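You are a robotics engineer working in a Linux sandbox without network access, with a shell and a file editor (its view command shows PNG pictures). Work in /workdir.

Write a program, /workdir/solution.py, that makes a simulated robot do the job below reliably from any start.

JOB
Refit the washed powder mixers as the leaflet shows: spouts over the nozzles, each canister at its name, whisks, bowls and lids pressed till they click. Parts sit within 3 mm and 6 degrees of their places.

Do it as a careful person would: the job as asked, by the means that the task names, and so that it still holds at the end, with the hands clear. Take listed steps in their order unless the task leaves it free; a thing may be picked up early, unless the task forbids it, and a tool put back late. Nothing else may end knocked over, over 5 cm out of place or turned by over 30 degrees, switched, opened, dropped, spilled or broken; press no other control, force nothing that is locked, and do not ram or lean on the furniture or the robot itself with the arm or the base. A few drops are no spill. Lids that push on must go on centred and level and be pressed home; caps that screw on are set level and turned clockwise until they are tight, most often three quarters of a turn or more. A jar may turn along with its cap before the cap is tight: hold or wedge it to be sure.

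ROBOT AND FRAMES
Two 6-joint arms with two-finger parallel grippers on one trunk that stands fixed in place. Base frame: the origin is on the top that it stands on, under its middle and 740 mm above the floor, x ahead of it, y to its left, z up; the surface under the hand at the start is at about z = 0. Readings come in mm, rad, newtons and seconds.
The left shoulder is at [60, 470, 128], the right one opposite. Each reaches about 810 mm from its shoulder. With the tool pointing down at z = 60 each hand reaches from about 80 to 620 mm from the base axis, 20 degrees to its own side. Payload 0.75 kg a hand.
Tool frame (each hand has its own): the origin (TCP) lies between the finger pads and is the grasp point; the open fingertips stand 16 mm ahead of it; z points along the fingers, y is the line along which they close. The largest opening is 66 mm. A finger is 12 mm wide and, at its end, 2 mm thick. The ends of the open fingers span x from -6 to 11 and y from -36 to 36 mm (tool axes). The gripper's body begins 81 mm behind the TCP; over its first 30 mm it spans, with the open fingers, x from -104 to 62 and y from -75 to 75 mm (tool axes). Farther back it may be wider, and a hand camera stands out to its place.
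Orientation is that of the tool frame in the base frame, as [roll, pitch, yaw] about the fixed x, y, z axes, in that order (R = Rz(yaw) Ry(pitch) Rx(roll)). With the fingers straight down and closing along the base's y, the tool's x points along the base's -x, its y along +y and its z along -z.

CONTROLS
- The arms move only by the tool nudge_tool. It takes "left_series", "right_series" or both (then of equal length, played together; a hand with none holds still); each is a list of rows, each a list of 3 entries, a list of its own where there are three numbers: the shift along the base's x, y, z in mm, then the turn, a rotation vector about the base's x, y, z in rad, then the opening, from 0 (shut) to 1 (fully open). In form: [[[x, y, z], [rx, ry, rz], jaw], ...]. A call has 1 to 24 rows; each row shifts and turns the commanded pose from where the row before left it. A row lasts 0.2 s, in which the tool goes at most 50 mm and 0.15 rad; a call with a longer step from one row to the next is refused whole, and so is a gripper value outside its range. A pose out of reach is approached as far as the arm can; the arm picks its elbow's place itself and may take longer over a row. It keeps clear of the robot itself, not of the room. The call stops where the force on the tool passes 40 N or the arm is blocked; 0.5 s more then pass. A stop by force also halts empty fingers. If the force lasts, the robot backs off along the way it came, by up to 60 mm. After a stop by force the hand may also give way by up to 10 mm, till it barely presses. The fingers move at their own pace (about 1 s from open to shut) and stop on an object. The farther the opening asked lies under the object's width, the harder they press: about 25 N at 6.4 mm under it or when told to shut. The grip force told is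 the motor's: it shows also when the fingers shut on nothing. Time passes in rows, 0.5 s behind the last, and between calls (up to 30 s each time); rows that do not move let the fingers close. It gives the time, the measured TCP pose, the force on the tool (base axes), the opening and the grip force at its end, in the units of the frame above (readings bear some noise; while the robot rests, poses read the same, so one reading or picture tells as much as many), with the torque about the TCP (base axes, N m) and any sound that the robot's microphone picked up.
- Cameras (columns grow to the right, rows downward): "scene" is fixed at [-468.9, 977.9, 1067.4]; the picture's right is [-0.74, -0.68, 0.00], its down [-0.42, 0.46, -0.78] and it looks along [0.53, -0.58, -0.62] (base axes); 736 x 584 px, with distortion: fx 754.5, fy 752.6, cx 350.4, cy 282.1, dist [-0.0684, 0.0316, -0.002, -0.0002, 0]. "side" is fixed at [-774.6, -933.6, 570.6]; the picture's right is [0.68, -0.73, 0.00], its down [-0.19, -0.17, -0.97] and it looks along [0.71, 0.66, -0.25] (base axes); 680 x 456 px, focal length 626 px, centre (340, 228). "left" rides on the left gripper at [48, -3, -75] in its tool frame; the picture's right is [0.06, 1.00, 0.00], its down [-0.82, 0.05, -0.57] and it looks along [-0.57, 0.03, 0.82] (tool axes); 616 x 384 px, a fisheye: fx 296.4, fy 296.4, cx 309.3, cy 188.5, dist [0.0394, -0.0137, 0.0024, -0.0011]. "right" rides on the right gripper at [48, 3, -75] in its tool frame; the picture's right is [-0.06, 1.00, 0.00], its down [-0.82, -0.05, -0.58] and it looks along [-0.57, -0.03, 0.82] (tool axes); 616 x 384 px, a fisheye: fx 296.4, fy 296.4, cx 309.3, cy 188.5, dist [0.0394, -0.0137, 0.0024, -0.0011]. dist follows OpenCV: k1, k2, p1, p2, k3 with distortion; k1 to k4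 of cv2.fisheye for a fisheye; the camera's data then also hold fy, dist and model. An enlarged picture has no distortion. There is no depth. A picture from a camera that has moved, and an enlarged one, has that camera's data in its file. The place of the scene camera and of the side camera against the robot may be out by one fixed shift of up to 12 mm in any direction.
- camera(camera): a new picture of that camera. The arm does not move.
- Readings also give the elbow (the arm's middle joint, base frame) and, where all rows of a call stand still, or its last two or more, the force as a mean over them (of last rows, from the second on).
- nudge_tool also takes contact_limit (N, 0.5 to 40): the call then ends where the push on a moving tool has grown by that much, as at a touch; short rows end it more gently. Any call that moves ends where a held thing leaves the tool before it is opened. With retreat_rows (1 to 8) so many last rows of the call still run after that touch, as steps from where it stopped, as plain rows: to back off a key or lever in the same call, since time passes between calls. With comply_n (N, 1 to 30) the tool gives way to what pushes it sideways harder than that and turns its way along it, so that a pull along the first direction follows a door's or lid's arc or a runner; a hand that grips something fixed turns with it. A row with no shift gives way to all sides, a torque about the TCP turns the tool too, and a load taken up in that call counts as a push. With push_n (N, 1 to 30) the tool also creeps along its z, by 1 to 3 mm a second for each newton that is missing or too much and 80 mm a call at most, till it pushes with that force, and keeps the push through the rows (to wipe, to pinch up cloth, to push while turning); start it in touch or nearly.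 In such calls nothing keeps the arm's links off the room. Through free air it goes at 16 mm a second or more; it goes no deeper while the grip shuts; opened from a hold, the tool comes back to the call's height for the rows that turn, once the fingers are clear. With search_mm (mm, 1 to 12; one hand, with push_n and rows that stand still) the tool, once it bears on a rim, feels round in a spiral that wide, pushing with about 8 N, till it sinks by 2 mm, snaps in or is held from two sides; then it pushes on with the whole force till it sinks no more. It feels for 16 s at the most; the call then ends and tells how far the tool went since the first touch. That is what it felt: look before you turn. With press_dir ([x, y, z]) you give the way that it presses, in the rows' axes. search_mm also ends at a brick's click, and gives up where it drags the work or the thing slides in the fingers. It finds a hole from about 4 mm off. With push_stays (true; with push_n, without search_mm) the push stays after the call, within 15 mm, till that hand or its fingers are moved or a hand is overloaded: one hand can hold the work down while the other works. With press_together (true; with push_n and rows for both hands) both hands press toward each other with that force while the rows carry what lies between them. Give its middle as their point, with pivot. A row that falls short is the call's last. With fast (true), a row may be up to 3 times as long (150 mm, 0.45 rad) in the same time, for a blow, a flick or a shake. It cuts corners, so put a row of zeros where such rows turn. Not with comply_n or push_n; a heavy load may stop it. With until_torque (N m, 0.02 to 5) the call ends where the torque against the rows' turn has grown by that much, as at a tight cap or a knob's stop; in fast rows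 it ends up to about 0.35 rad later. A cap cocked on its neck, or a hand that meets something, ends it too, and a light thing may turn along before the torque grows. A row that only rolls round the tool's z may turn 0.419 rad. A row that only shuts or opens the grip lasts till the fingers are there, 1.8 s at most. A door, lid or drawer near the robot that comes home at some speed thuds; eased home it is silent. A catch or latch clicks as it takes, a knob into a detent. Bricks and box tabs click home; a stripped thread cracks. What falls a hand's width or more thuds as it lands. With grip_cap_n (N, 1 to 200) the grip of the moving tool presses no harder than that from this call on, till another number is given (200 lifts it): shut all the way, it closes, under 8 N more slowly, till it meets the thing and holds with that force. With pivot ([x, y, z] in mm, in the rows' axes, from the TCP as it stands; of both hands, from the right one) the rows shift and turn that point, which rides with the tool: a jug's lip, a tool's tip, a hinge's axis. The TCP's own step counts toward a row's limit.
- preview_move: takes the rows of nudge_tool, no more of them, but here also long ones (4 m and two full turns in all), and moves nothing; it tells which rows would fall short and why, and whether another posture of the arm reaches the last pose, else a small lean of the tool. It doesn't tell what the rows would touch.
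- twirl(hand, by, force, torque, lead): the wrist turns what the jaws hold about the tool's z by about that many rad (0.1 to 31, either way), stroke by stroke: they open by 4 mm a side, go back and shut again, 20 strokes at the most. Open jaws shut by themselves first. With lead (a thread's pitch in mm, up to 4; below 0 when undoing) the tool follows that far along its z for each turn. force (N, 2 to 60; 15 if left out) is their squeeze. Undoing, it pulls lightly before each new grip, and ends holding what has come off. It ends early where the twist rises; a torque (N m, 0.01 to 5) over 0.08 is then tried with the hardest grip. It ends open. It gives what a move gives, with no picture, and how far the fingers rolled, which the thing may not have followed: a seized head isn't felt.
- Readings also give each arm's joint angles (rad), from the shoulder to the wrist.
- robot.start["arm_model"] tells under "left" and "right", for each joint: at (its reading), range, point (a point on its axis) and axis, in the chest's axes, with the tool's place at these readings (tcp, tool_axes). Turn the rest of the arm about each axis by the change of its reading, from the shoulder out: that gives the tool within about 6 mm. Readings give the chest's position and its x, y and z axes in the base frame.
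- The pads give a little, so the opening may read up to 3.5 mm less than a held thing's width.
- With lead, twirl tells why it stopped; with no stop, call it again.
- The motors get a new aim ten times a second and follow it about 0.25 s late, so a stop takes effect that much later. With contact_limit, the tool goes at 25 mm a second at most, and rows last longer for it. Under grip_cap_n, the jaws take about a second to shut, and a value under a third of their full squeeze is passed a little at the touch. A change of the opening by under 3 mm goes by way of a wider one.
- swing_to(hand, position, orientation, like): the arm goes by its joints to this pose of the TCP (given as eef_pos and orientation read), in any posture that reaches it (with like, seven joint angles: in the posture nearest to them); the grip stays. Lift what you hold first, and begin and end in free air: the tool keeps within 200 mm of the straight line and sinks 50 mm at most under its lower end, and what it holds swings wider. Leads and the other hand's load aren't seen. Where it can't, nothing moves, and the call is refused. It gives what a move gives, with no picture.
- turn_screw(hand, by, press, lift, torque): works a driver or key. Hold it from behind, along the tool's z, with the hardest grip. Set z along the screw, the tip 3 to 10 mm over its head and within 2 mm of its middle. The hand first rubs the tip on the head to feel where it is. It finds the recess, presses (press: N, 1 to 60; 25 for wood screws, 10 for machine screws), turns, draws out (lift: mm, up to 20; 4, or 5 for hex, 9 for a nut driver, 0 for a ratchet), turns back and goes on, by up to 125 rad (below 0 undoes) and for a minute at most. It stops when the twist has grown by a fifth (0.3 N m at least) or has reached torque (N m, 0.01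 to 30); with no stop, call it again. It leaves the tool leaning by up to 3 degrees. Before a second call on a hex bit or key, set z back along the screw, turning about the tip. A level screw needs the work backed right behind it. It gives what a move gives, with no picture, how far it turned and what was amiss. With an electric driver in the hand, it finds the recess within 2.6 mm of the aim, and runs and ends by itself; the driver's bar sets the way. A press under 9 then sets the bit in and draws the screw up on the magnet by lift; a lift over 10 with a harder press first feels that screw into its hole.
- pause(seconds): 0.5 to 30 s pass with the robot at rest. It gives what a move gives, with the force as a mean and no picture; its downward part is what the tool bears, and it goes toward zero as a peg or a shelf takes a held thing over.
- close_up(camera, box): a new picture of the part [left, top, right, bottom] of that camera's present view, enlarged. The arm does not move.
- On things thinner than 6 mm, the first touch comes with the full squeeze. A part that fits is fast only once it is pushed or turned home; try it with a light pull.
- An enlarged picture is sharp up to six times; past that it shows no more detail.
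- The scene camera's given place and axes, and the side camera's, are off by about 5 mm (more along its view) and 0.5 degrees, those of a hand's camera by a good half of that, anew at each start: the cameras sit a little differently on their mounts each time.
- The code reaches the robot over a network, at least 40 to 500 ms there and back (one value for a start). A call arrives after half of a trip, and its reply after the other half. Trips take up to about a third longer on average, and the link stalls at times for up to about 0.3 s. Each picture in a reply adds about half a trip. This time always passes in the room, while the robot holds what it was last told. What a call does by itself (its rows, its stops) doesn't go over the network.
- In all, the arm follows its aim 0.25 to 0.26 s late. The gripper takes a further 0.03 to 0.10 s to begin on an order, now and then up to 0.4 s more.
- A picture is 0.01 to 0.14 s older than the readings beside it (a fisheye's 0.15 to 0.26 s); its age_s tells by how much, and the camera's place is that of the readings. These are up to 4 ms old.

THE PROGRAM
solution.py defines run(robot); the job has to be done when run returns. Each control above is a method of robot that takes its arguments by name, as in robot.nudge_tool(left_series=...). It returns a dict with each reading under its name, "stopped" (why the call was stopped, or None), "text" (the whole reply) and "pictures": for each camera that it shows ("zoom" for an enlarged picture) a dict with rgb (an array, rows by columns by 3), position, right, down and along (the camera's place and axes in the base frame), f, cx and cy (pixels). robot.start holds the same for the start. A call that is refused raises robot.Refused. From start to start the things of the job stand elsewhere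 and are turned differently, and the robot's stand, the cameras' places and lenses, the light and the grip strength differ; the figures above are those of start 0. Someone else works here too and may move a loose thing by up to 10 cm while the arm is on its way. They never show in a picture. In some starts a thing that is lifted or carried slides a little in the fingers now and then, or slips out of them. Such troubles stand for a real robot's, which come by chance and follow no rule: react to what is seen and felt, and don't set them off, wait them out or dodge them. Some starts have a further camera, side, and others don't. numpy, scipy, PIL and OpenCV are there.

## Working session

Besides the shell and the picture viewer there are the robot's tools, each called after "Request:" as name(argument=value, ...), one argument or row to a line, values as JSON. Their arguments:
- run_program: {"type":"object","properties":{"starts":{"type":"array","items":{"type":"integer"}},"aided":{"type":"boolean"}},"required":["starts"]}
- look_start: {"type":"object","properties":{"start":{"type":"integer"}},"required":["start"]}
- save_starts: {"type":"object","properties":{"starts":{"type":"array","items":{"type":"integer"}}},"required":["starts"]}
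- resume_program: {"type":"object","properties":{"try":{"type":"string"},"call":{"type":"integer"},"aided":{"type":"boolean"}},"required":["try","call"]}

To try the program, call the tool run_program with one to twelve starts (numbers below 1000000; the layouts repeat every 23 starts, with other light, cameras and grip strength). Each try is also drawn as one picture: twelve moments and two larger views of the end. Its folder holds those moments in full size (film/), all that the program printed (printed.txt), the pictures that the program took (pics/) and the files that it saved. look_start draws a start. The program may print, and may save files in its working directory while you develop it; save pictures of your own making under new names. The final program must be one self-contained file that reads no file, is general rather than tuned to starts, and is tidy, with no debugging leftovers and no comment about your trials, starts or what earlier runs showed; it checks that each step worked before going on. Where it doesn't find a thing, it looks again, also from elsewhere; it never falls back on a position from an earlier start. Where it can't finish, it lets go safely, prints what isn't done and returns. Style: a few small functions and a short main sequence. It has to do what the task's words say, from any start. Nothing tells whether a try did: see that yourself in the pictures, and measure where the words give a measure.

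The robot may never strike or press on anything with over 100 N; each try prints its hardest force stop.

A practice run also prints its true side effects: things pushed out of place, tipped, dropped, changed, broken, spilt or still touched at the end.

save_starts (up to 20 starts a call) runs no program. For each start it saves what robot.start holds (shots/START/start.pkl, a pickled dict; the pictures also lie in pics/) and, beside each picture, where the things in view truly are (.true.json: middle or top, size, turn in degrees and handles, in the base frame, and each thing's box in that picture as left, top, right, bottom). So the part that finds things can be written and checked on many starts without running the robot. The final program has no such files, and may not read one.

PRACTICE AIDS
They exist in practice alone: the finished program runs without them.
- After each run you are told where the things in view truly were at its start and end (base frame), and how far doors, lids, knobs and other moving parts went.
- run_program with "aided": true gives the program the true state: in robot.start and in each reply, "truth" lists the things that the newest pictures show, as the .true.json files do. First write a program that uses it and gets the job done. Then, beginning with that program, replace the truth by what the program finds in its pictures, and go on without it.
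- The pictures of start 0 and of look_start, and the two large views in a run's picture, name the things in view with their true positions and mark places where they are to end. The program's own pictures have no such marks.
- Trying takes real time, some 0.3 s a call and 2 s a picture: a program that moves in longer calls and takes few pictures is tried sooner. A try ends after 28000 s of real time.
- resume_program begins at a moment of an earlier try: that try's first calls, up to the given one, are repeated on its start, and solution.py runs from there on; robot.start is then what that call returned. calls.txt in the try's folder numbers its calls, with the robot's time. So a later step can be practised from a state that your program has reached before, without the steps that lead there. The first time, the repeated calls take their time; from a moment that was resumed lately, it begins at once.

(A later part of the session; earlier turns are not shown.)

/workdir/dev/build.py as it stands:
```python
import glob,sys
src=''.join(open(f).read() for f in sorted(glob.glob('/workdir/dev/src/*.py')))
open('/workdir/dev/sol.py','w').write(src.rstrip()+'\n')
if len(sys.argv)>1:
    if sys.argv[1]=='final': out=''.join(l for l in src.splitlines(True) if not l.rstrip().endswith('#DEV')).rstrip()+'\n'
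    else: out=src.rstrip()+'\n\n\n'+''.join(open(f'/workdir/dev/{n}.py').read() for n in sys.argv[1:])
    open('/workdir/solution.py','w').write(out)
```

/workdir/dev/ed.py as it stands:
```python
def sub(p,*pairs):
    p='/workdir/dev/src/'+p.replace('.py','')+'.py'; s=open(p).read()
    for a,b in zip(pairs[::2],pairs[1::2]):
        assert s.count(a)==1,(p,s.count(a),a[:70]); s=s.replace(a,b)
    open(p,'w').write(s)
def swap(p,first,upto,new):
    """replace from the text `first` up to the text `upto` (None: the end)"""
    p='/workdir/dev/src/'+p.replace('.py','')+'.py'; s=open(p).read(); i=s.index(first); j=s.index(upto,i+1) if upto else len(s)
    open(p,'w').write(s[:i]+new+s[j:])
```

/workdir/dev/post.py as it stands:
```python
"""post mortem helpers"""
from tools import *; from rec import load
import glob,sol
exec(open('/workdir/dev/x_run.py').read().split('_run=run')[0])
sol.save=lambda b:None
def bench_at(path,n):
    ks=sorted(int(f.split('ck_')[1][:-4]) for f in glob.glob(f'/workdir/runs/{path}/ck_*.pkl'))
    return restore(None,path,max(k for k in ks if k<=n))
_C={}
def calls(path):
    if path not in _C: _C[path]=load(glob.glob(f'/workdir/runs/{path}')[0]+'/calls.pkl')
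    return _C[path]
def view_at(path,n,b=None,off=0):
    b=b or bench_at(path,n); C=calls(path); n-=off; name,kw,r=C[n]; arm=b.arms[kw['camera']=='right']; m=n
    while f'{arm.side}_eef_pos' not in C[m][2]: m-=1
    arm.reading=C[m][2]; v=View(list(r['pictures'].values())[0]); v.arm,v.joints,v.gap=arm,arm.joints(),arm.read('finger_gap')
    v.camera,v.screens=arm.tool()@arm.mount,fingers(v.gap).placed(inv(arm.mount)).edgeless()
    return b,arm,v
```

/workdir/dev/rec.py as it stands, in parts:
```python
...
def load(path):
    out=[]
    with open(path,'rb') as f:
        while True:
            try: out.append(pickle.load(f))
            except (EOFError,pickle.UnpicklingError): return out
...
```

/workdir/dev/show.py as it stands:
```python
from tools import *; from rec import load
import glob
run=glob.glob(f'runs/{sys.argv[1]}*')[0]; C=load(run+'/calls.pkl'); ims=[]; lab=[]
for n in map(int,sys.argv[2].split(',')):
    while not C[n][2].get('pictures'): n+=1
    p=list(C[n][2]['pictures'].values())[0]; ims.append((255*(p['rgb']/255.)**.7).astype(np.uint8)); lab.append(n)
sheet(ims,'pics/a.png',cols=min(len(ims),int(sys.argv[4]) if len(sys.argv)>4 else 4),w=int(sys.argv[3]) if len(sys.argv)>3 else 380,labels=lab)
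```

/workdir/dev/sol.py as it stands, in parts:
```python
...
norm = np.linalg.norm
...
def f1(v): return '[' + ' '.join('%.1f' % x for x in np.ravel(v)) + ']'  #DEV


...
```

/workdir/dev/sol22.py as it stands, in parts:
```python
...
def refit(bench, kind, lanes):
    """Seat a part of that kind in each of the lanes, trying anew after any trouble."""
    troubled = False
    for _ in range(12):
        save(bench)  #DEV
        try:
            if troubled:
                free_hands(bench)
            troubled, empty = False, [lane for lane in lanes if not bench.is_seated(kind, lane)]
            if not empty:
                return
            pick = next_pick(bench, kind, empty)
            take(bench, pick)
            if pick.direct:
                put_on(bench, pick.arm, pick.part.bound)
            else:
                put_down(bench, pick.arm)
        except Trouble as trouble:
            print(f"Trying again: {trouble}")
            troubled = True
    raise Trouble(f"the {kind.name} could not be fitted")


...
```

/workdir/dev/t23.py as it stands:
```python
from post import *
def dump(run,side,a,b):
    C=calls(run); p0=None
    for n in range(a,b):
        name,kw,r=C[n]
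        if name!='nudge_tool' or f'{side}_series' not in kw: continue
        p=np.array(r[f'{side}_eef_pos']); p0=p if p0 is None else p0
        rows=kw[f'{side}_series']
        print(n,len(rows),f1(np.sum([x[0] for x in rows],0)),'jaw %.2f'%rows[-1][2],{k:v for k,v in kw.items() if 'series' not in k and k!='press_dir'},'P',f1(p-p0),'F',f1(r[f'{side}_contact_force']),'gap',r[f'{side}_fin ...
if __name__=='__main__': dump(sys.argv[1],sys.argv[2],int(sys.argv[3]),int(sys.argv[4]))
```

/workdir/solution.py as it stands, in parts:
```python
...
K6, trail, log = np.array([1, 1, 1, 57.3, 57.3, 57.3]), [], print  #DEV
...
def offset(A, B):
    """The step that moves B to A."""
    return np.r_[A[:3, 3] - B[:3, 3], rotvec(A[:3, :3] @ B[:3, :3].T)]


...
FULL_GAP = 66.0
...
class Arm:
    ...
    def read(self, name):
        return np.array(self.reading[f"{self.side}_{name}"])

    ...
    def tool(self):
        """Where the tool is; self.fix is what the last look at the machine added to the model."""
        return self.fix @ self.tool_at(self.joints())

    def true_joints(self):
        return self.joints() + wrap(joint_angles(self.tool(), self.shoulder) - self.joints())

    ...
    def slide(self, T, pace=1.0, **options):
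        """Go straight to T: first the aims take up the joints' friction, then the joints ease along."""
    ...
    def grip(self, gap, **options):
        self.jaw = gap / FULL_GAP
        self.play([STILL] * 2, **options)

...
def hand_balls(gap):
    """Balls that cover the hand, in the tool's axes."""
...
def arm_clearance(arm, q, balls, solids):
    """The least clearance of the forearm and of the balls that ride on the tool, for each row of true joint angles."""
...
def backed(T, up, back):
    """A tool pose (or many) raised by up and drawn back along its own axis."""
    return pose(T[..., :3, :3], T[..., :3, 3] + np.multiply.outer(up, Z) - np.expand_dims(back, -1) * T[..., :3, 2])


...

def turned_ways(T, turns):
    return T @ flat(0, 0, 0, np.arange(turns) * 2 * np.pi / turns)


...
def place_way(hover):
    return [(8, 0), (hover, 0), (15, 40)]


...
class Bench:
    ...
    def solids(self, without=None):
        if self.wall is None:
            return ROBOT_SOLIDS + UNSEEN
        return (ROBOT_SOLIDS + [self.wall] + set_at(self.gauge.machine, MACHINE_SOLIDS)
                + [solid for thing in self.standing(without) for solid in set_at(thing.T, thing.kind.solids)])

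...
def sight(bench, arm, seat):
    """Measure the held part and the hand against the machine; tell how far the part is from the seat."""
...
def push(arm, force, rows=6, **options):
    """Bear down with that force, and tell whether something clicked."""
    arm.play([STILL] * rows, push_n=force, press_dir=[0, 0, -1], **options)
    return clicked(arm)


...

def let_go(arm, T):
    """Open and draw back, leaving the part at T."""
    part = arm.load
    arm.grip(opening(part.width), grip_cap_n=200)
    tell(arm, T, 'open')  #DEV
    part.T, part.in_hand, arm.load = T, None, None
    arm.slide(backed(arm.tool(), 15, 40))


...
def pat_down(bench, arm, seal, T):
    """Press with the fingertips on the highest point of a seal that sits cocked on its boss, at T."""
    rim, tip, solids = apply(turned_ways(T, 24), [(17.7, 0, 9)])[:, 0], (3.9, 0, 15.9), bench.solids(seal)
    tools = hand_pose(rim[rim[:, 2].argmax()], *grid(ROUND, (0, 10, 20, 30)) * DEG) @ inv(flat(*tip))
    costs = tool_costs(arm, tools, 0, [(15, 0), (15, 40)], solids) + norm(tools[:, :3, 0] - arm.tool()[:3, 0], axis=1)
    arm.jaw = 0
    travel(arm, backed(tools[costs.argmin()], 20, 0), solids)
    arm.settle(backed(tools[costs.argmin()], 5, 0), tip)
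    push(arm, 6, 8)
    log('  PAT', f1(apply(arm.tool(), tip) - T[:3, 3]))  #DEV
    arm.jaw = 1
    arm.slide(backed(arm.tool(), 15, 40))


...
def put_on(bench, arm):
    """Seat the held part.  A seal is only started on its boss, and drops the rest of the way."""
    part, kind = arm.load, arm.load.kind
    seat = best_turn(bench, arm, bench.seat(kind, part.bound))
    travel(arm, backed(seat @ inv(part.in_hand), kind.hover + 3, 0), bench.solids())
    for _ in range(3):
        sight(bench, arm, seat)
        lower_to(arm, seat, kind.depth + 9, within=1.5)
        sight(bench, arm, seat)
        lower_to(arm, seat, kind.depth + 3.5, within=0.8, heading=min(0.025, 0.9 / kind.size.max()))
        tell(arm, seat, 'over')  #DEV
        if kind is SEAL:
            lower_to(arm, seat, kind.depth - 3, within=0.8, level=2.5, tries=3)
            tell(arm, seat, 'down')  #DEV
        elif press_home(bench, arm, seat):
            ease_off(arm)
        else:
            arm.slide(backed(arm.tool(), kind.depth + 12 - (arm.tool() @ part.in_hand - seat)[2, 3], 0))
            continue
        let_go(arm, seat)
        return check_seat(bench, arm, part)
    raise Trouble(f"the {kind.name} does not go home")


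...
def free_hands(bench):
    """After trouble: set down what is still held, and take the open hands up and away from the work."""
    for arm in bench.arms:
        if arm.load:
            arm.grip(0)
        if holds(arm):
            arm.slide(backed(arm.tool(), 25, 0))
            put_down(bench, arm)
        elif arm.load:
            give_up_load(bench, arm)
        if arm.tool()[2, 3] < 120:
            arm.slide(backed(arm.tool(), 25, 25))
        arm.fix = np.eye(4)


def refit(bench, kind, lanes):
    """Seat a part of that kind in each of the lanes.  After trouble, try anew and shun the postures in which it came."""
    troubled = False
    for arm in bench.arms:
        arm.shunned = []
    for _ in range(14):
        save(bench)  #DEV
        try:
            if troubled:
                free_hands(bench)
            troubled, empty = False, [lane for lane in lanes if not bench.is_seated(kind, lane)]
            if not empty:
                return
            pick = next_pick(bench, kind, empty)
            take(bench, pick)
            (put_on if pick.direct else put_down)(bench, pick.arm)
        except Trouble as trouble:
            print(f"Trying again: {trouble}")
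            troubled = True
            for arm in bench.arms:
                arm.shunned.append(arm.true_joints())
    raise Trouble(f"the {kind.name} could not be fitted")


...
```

View /workdir/runs/024_start37/film.png

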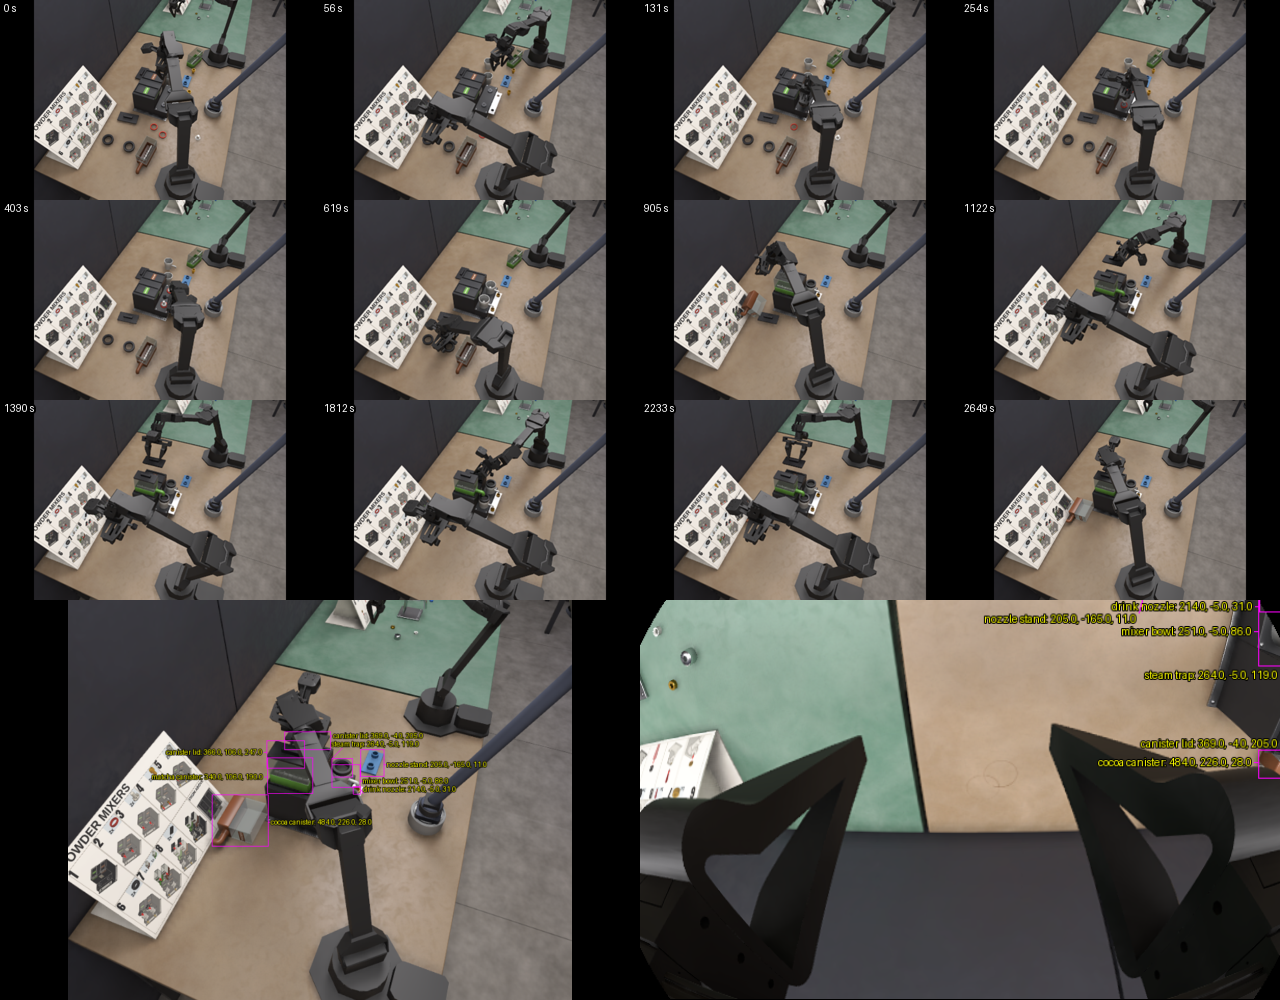

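```bash
cd /workdir; export OMP_NUM_THREADS=1 OPENBLAS_NUM_THREADS=1; grep -n -A32 "TAKE cocoa" runs/024_start37/log.txt | cut -c1-150 | tail -22; cat dev/rec.py; python3 - <<'E'
import sys; sys.path.insert(0,'dev')
from t23 import *
C=calls('024_start37'); print(len(C))
dump('024_start37','left',392-83,398-83)
name,kw,r=C[397-83]; p=np.zeros(3)
for row in kw['left_series']: p=p+row[0]; print(f1(p),f1(np.array(row[1])*57.3),end=' | ')
E
tail -n 14 runs/024_start37/log.txt | cut -c1-160
```

```text
302-  held 382 sup 0.72 992 [-1.8 -0.0 3.4 0.6 0.3 0.2] 3 gap 55.0
303-  mach sup 0.51 959 [0.4 -0.1 0.4 0.0 0.2 -0.0]
304-  settle 2.9,-11.4/0.7 0.2,5.8/0.6 2.1,3.1/0.5 2.0,-4.8/0.6 2.9,2.5/0.7 1.8,1.6/0.8
305-   over [0.1 -1.8 9.8 0.1 -0.2 -0.7] F [-2.3 5.7 -1.7] gap 55.0
306-   down [1.5 -0.4 4.5 -0.3 -0.7 -0.8] F [2.0 -8.2 2.8] gap 55.0
307-   push [1.4 -0.7 4.4 -0.8 -0.9 -0.8] F [0.1 -5.8 5.1] gap 55.0
308-  held 390 sup 0.78 961 [0.2 0.1 -0.0 0.0 -0.0 0.0] 2 gap 55.0
309-  mach sup 0.54 972 [0.4 -0.1 0.3 0.2 -0.0 0.2]
310-   search [3.6 0.0 -2.4 -0.6 -2.4 -0.8] F [0.1 -6.8 12.3] gap 55.0
311-  held 392 sup 0.76 956 [-2.7 0.1 1.3 0.1 2.6 0.1] 2 gap 55.0
312-  mach sup 0.54 1028 [0.1 0.1 0.0 -0.0 -0.1 0.1]
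313-   open [-0.4 0.5 -1.2 -0.4 1.0 -0.9] F [-1.5 2.6 -0.8] gap 66.0
314-  mach sup 0.62 1367 [-0.5 0.2 -0.7 -0.0 0.0 -0.1]
315-  CHECK cocoa canister 396 sup 0.80 [1.1 0.1 -1.7 0.0 0.3 -0.5] sup 0.66 [-0.1 0.2 -1.2 -0.0 -0.7 -0.5]
316-TAKE lid left call 396 cost 0.6 lean 20 width 13.2 direct True
317-    STOP 397 stopped in row 11 (left hand): the held thing left the tool; the commanded pose is now the measured one
318-Trying again: the hand was stopped on its way: stopped in row 11 (left hand): the held thing left the tool; the commanded pose is now the measured
319-TAKE lid left call 397 cost 0.6 lean 20 width 13.2 direct True
320-  see lid 399 sup 0.34 203 [15.6 0.1 -2.2 0.0 -0.1 -3.7]
321-Trying again: the lid is not where it was
322-  LOOKED FOR lid ('[352.4 220.3 -0.4]', '[-0.0 0.0 1.0]', np.float64(0.6404366499853267))
323-TAKE lid left call 407 cost 1.0 lean 30 width 13.2 direct True
import pickle,time,copy,zlib
class Recorder:
    """dev only: logs every call"""
    def __init__(s,robot):
        s._r=robot; s.start=robot.start; s.Refused=robot.Refused; s.f=open('calls.pkl','wb'); s.n=0; pickle.dump(('start',{},robot.start),s.f); s.t0=time.time()
    def __getattr__(s,name):
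        def call(**kw):
            r=getattr(s._r,name)(**kw); s.n+=1; s.last=r
            pickle.dump((name,kw,r),s.f); s.f.flush(); return r
        return call
def load(path):
    out=[]
    with open(path,'rb') as f:
        while True:
            try: out.append(pickle.load(f))
            except (EOFError,pickle.UnpicklingError): return out
class End(BaseException): pass
class Replay:
    Refused=ValueError
    def __init__(s,path,strict=True):
        s.calls=load(path if path.endswith('.pkl') else path+'/calls.pkl'); s.start=s.calls[0][2]; s.n=0; s.strict=strict
    def __getattr__(s,name):
        def call(**kw):
            s.n+=1
            while s.n<len(s.calls) and s.calls[s.n][0]!=name:
                if s.strict: raise End(f'diverged at {s.n}: {name} vs {s.calls[s.n][0]}')
                s.n+=1
            if s.n>=len(s.calls): raise End('end of log')
            s.last=s.calls[s.n][2]; return s.last
        return call
1026
310 4 [0.0 0.0 0.0] jaw 0.00 {'push_n': 1, 'comply_n': 1} P [0.0 0.0 0.0] F [0.6 -7.9 9.5] gap 55.0 
311 2 [0.0 0.0 0.0] jaw 1.00 {'grip_cap_n': 200} P [-0.4 0.2 -0.2] F [-1.5 2.6 -0.8] gap 66.0 
312 14 [-32.8 -2.0 47.3] jaw 1.00 {} P [-30.5 -1.3 25.9] F [0.3 -2.0 -1.8] gap 66.0 
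314 22 [127.6 230.0 -145.6] jaw 0.47 {} P [139.5 143.5 55.9] F [-2.2 0.5 -2.0] gap 31.0 
[-1.1 0.4 4.1] [-0.8 0.1 0.4] | [-4.6 1.9 16.8] [-2.3 0.3 1.3] | [-11.5 6.8 45.4] [-5.3 0.8 2.9] | [28.2 17.9 43.0] [1.2 1.5 -2.5] | [63.9 36.0 40.1] [1.0 0.5 0.5] | [92.4 57.7 36.3] [1.0 0.1 2.9] | [121.3 83.0 32.2] [1.0 0.1 3.2] | [150.1 112.2 27.8] [1.1 0.2 3.4] | [174.3 142.5 21.1] [0.9 1.2 3.2] | [180.4 166.6 1.2] [-0.6 6.9 2.0] | [184.0 188.7 -15.7] [-1.2 6.6 1.6] | [185.7 210.4 -30.7] [-1.9 6.7 1.4] | [191.4 246.8 -48.7] [-1.9 6.7 0.7] | [183.5 254.8 -71.8] [-2.0 6.5 -1.7] | [167.9 246.8 -96.7] [-1.9 6.4 -3.0] | [151.1 239.3 -119.3] [-2.3 6.3 -2.8] | [138.9 234.3 -133.6] [-1.8 4.4 -1.8] | [132.6 231.9 -140.5] [-1.0 2.2 -0.9] | [129.4 230.6 -143.8] [-0.5 1.1 -0.4] | [128.1 230.2 -145.1] [-0.2 0.4 -0.2] | [127.6 230.0 -145.6] [-0.1 0.2 -0.1] | [127.6 230.0 -145.6] [0.0 0.0 0.0] |   mach sup 0.30 398 [0.0 0.0 0.0 0.0 0.0 0.0]
   push13 [0.1 -1.5 -48.4 -0.6 -0.7 -0.6] F [5.7 -7.4 5.6] gap 51.0
   push20 [1.9 -4.7 -44.5 -3.5 -3.1 -1.1] F [7.4 -8.7 18.3] gap 51.0
   push28 [3.3 -6.7 -41.8 -5.3 -4.7 -1.1] F [6.5 -7.9 29.4] gap 51.0
Trying again: the lid does not go home
Traceback (most recent call last):
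  File "solution.py", line 1824, in run
    for kind,lanes in steps(55.0): refit(b,kind,lanes)
                                   ~~~~~^^^^^^^^^^^^^^
  File "solution.py", line 1762, in refit
    raise Trouble(f"the {kind.name} could not be fitted")
<run_path>.Trouble: the lid could not be fitted

END real 2620 cpu 366 calls 1108
```

```bash
cd /workdir; rm -f pics/a.png; python3 dev/show.py 024_start37 $((390-83)),$((396-83)),$((398-83)) 420 3
```

```text
(no output)
```

View /workdir/pics/a.png

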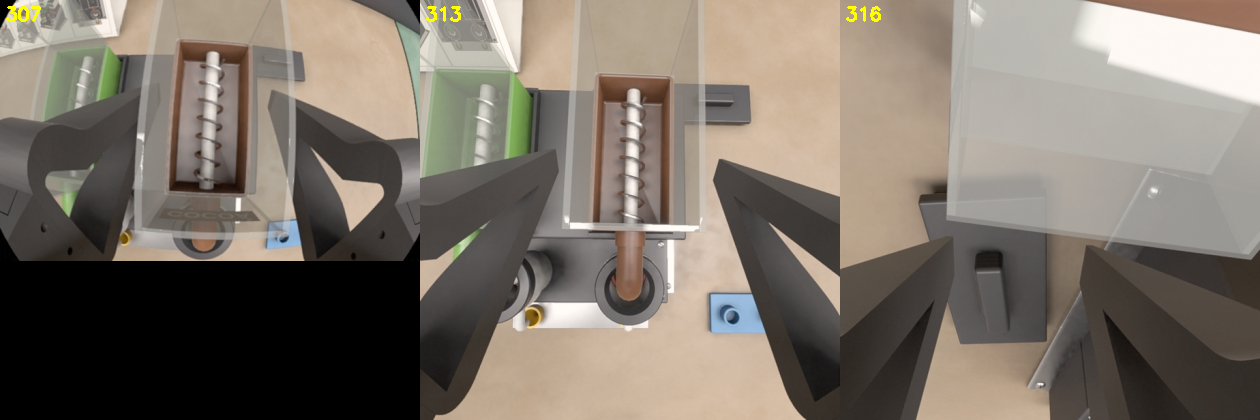

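```bash
cd /workdir; export OMP_NUM_THREADS=1 OPENBLAS_NUM_THREADS=1; python3 - <<'E'
import sys; sys.path.insert(0,'dev')
from post import *
out=[]
for p in sorted(glob.glob('runs/022_start*'))[:7]+['runs/024_start37']:
    C=load(p+'/calls.pkl')
    for n,(name,kw,r) in enumerate(C[:-1]):
        if kw.get('grip_cap_n')==200 and C[n+1][0]=='nudge_tool':
            side='left' if 'left_series' in kw else 'right'
            if f'{side}_series' not in C[n+1][1]: continue
            R=Rotation.from_euler('xyz',r[f'{side}_orientation']).as_matrix(); want=15*Z-40*R[:,2]
            got=np.array(C[n+1][2][f'{side}_eef_pos'])-r[f'{side}_eef_pos']
            out.append((round(got[2]-want[2]),round(norm((got-want)[:2])),round(r[f'{side}_eef_pos'][2])))
o=np.array(out); print(len(o),np.percentile(o[:,0],[0,2,10,50,90,100]),np.percentile(o[:,1],[50,90,98,100])); print(sorted(out)[:14])
E
grep -n -B3 -A3 "gap -9" runs/024_start37/log.txt | cut -c1-140
```

```text
112 [-207.    -21.34   -8.     -2.      1.      3.  ] [ 2.   5.  17.9 63. ]
[(-207, 63, 415), (-32, 21, 217), (-22, 3, 262), (-19, 5, 217), (-13, 2, 263), (-13, 3, 263), (-12, 1, 267), (-12, 8, 74), (-10, 4, 264), (-9, 2, 263), (-8, 0, 96), (-8, 0, 117), (-8, 2, 34), (-8, 3, 211)]
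259-  held 330 sup 0.65 1009 [1.3 3.0 1.4 2.1 -0.9 0.1] 2 gap 55.0
260-  stopover cost 0.2
261-  turn cost 0.0
262:  way 5 gap -9 room 0.49
263-  held 332 sup 0.71 1008 [0.1 0.3 -0.1 0.5 -0.1 0.0] 2 gap 55.0
264-  settle 6.5,-24.2/0.9 2.1,-1.5/0.4
265-   set down [-0.5 3.0 -0.7 0.6 -0.2 -0.2] F [1.9 1.2 8.2] gap 55.0
```

```bash
cd /workdir; cat > /tmp/e5.py <<'E'
from ed import *
sub('j_plan','def turned_ways','RETREAT = (25, 35)\n\n\ndef turned_ways','return [(8, 0), (hover, 0), (15, 40)]','return [(8, 0), (hover, 0), RETREAT]')
sub('m_work','def let_go(arm, T):','''def withdraw(arm, up, back):
    """Draw the hand up and back; after pressing, the first go may fall short."""
    goal = backed(arm.tool(), up, back)
    for _ in range(3):
        if arm.slide(goal) or norm(offset(goal, arm.tool())[:3]) < 8:
            break


def let_go(arm, T):''',
'''    part.T, part.in_hand, arm.load = T, None, None
    arm.slide(backed(arm.tool(), 15, 40))''','''    part.T, part.in_hand, arm.load = T, None, None
    withdraw(arm, *RETREAT)''',
'[(15, 0), (15, 40)]','[(20, 0), RETREAT]','push(arm, 6, 8)','push(arm, 8, 10)',
'''    arm.jaw = 1
    arm.slide(backed(arm.tool(), 15, 40))''','''    withdraw(arm, *RETREAT)
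    arm.grip(FULL_GAP)''',
'''    for _ in range(3):
        sight(bench, arm, seat)''','''    for _ in range(2):
        sight(bench, arm, seat)''',
'''arm.slide(backed(arm.tool(), kind.depth + 12 - (arm.tool() @ part.in_hand - seat)[2, 3], 0))''','''withdraw(arm, kind.depth + 12 - (arm.tool() @ part.in_hand - seat)[2, 3], 0)''')
sub('n_main','arm.slide(backed(arm.tool(), 25, 0))','withdraw(arm, 25, 0)',
'''        if arm.tool()[2, 3] < 120:
            arm.slide(backed(arm.tool(), 25, 25))''','''        if arm_clearance(arm, arm.true_joints()[None], hand_balls(0), bench.solids())[0] < 15 or arm.tool()[2, 3] < 110:
            withdraw(arm, *RETREAT)''','range(14)','range(12)')
E
PYTHONPATH=$PYTHONPATH:dev python3 /tmp/e5.py && python3 dev/build.py x_run; cat > dev/sum.sh <<'E'
#!/bin/bash
# summary of a batch
for f in /workdir/runs/$1_start*/log.txt; do echo "== $(basename $(dirname $f)) $(grep END $f)"; grep -E "Trying|Giving|LOOKED|Traceback|Error|PAT|Not done|While|thud" $f | cut -c1-${2:-130}; done
E
chmod +x dev/sum.sh; python3 -c "import ast;ast.parse(open('solution.py').read())"
```

```text
(no output)
```

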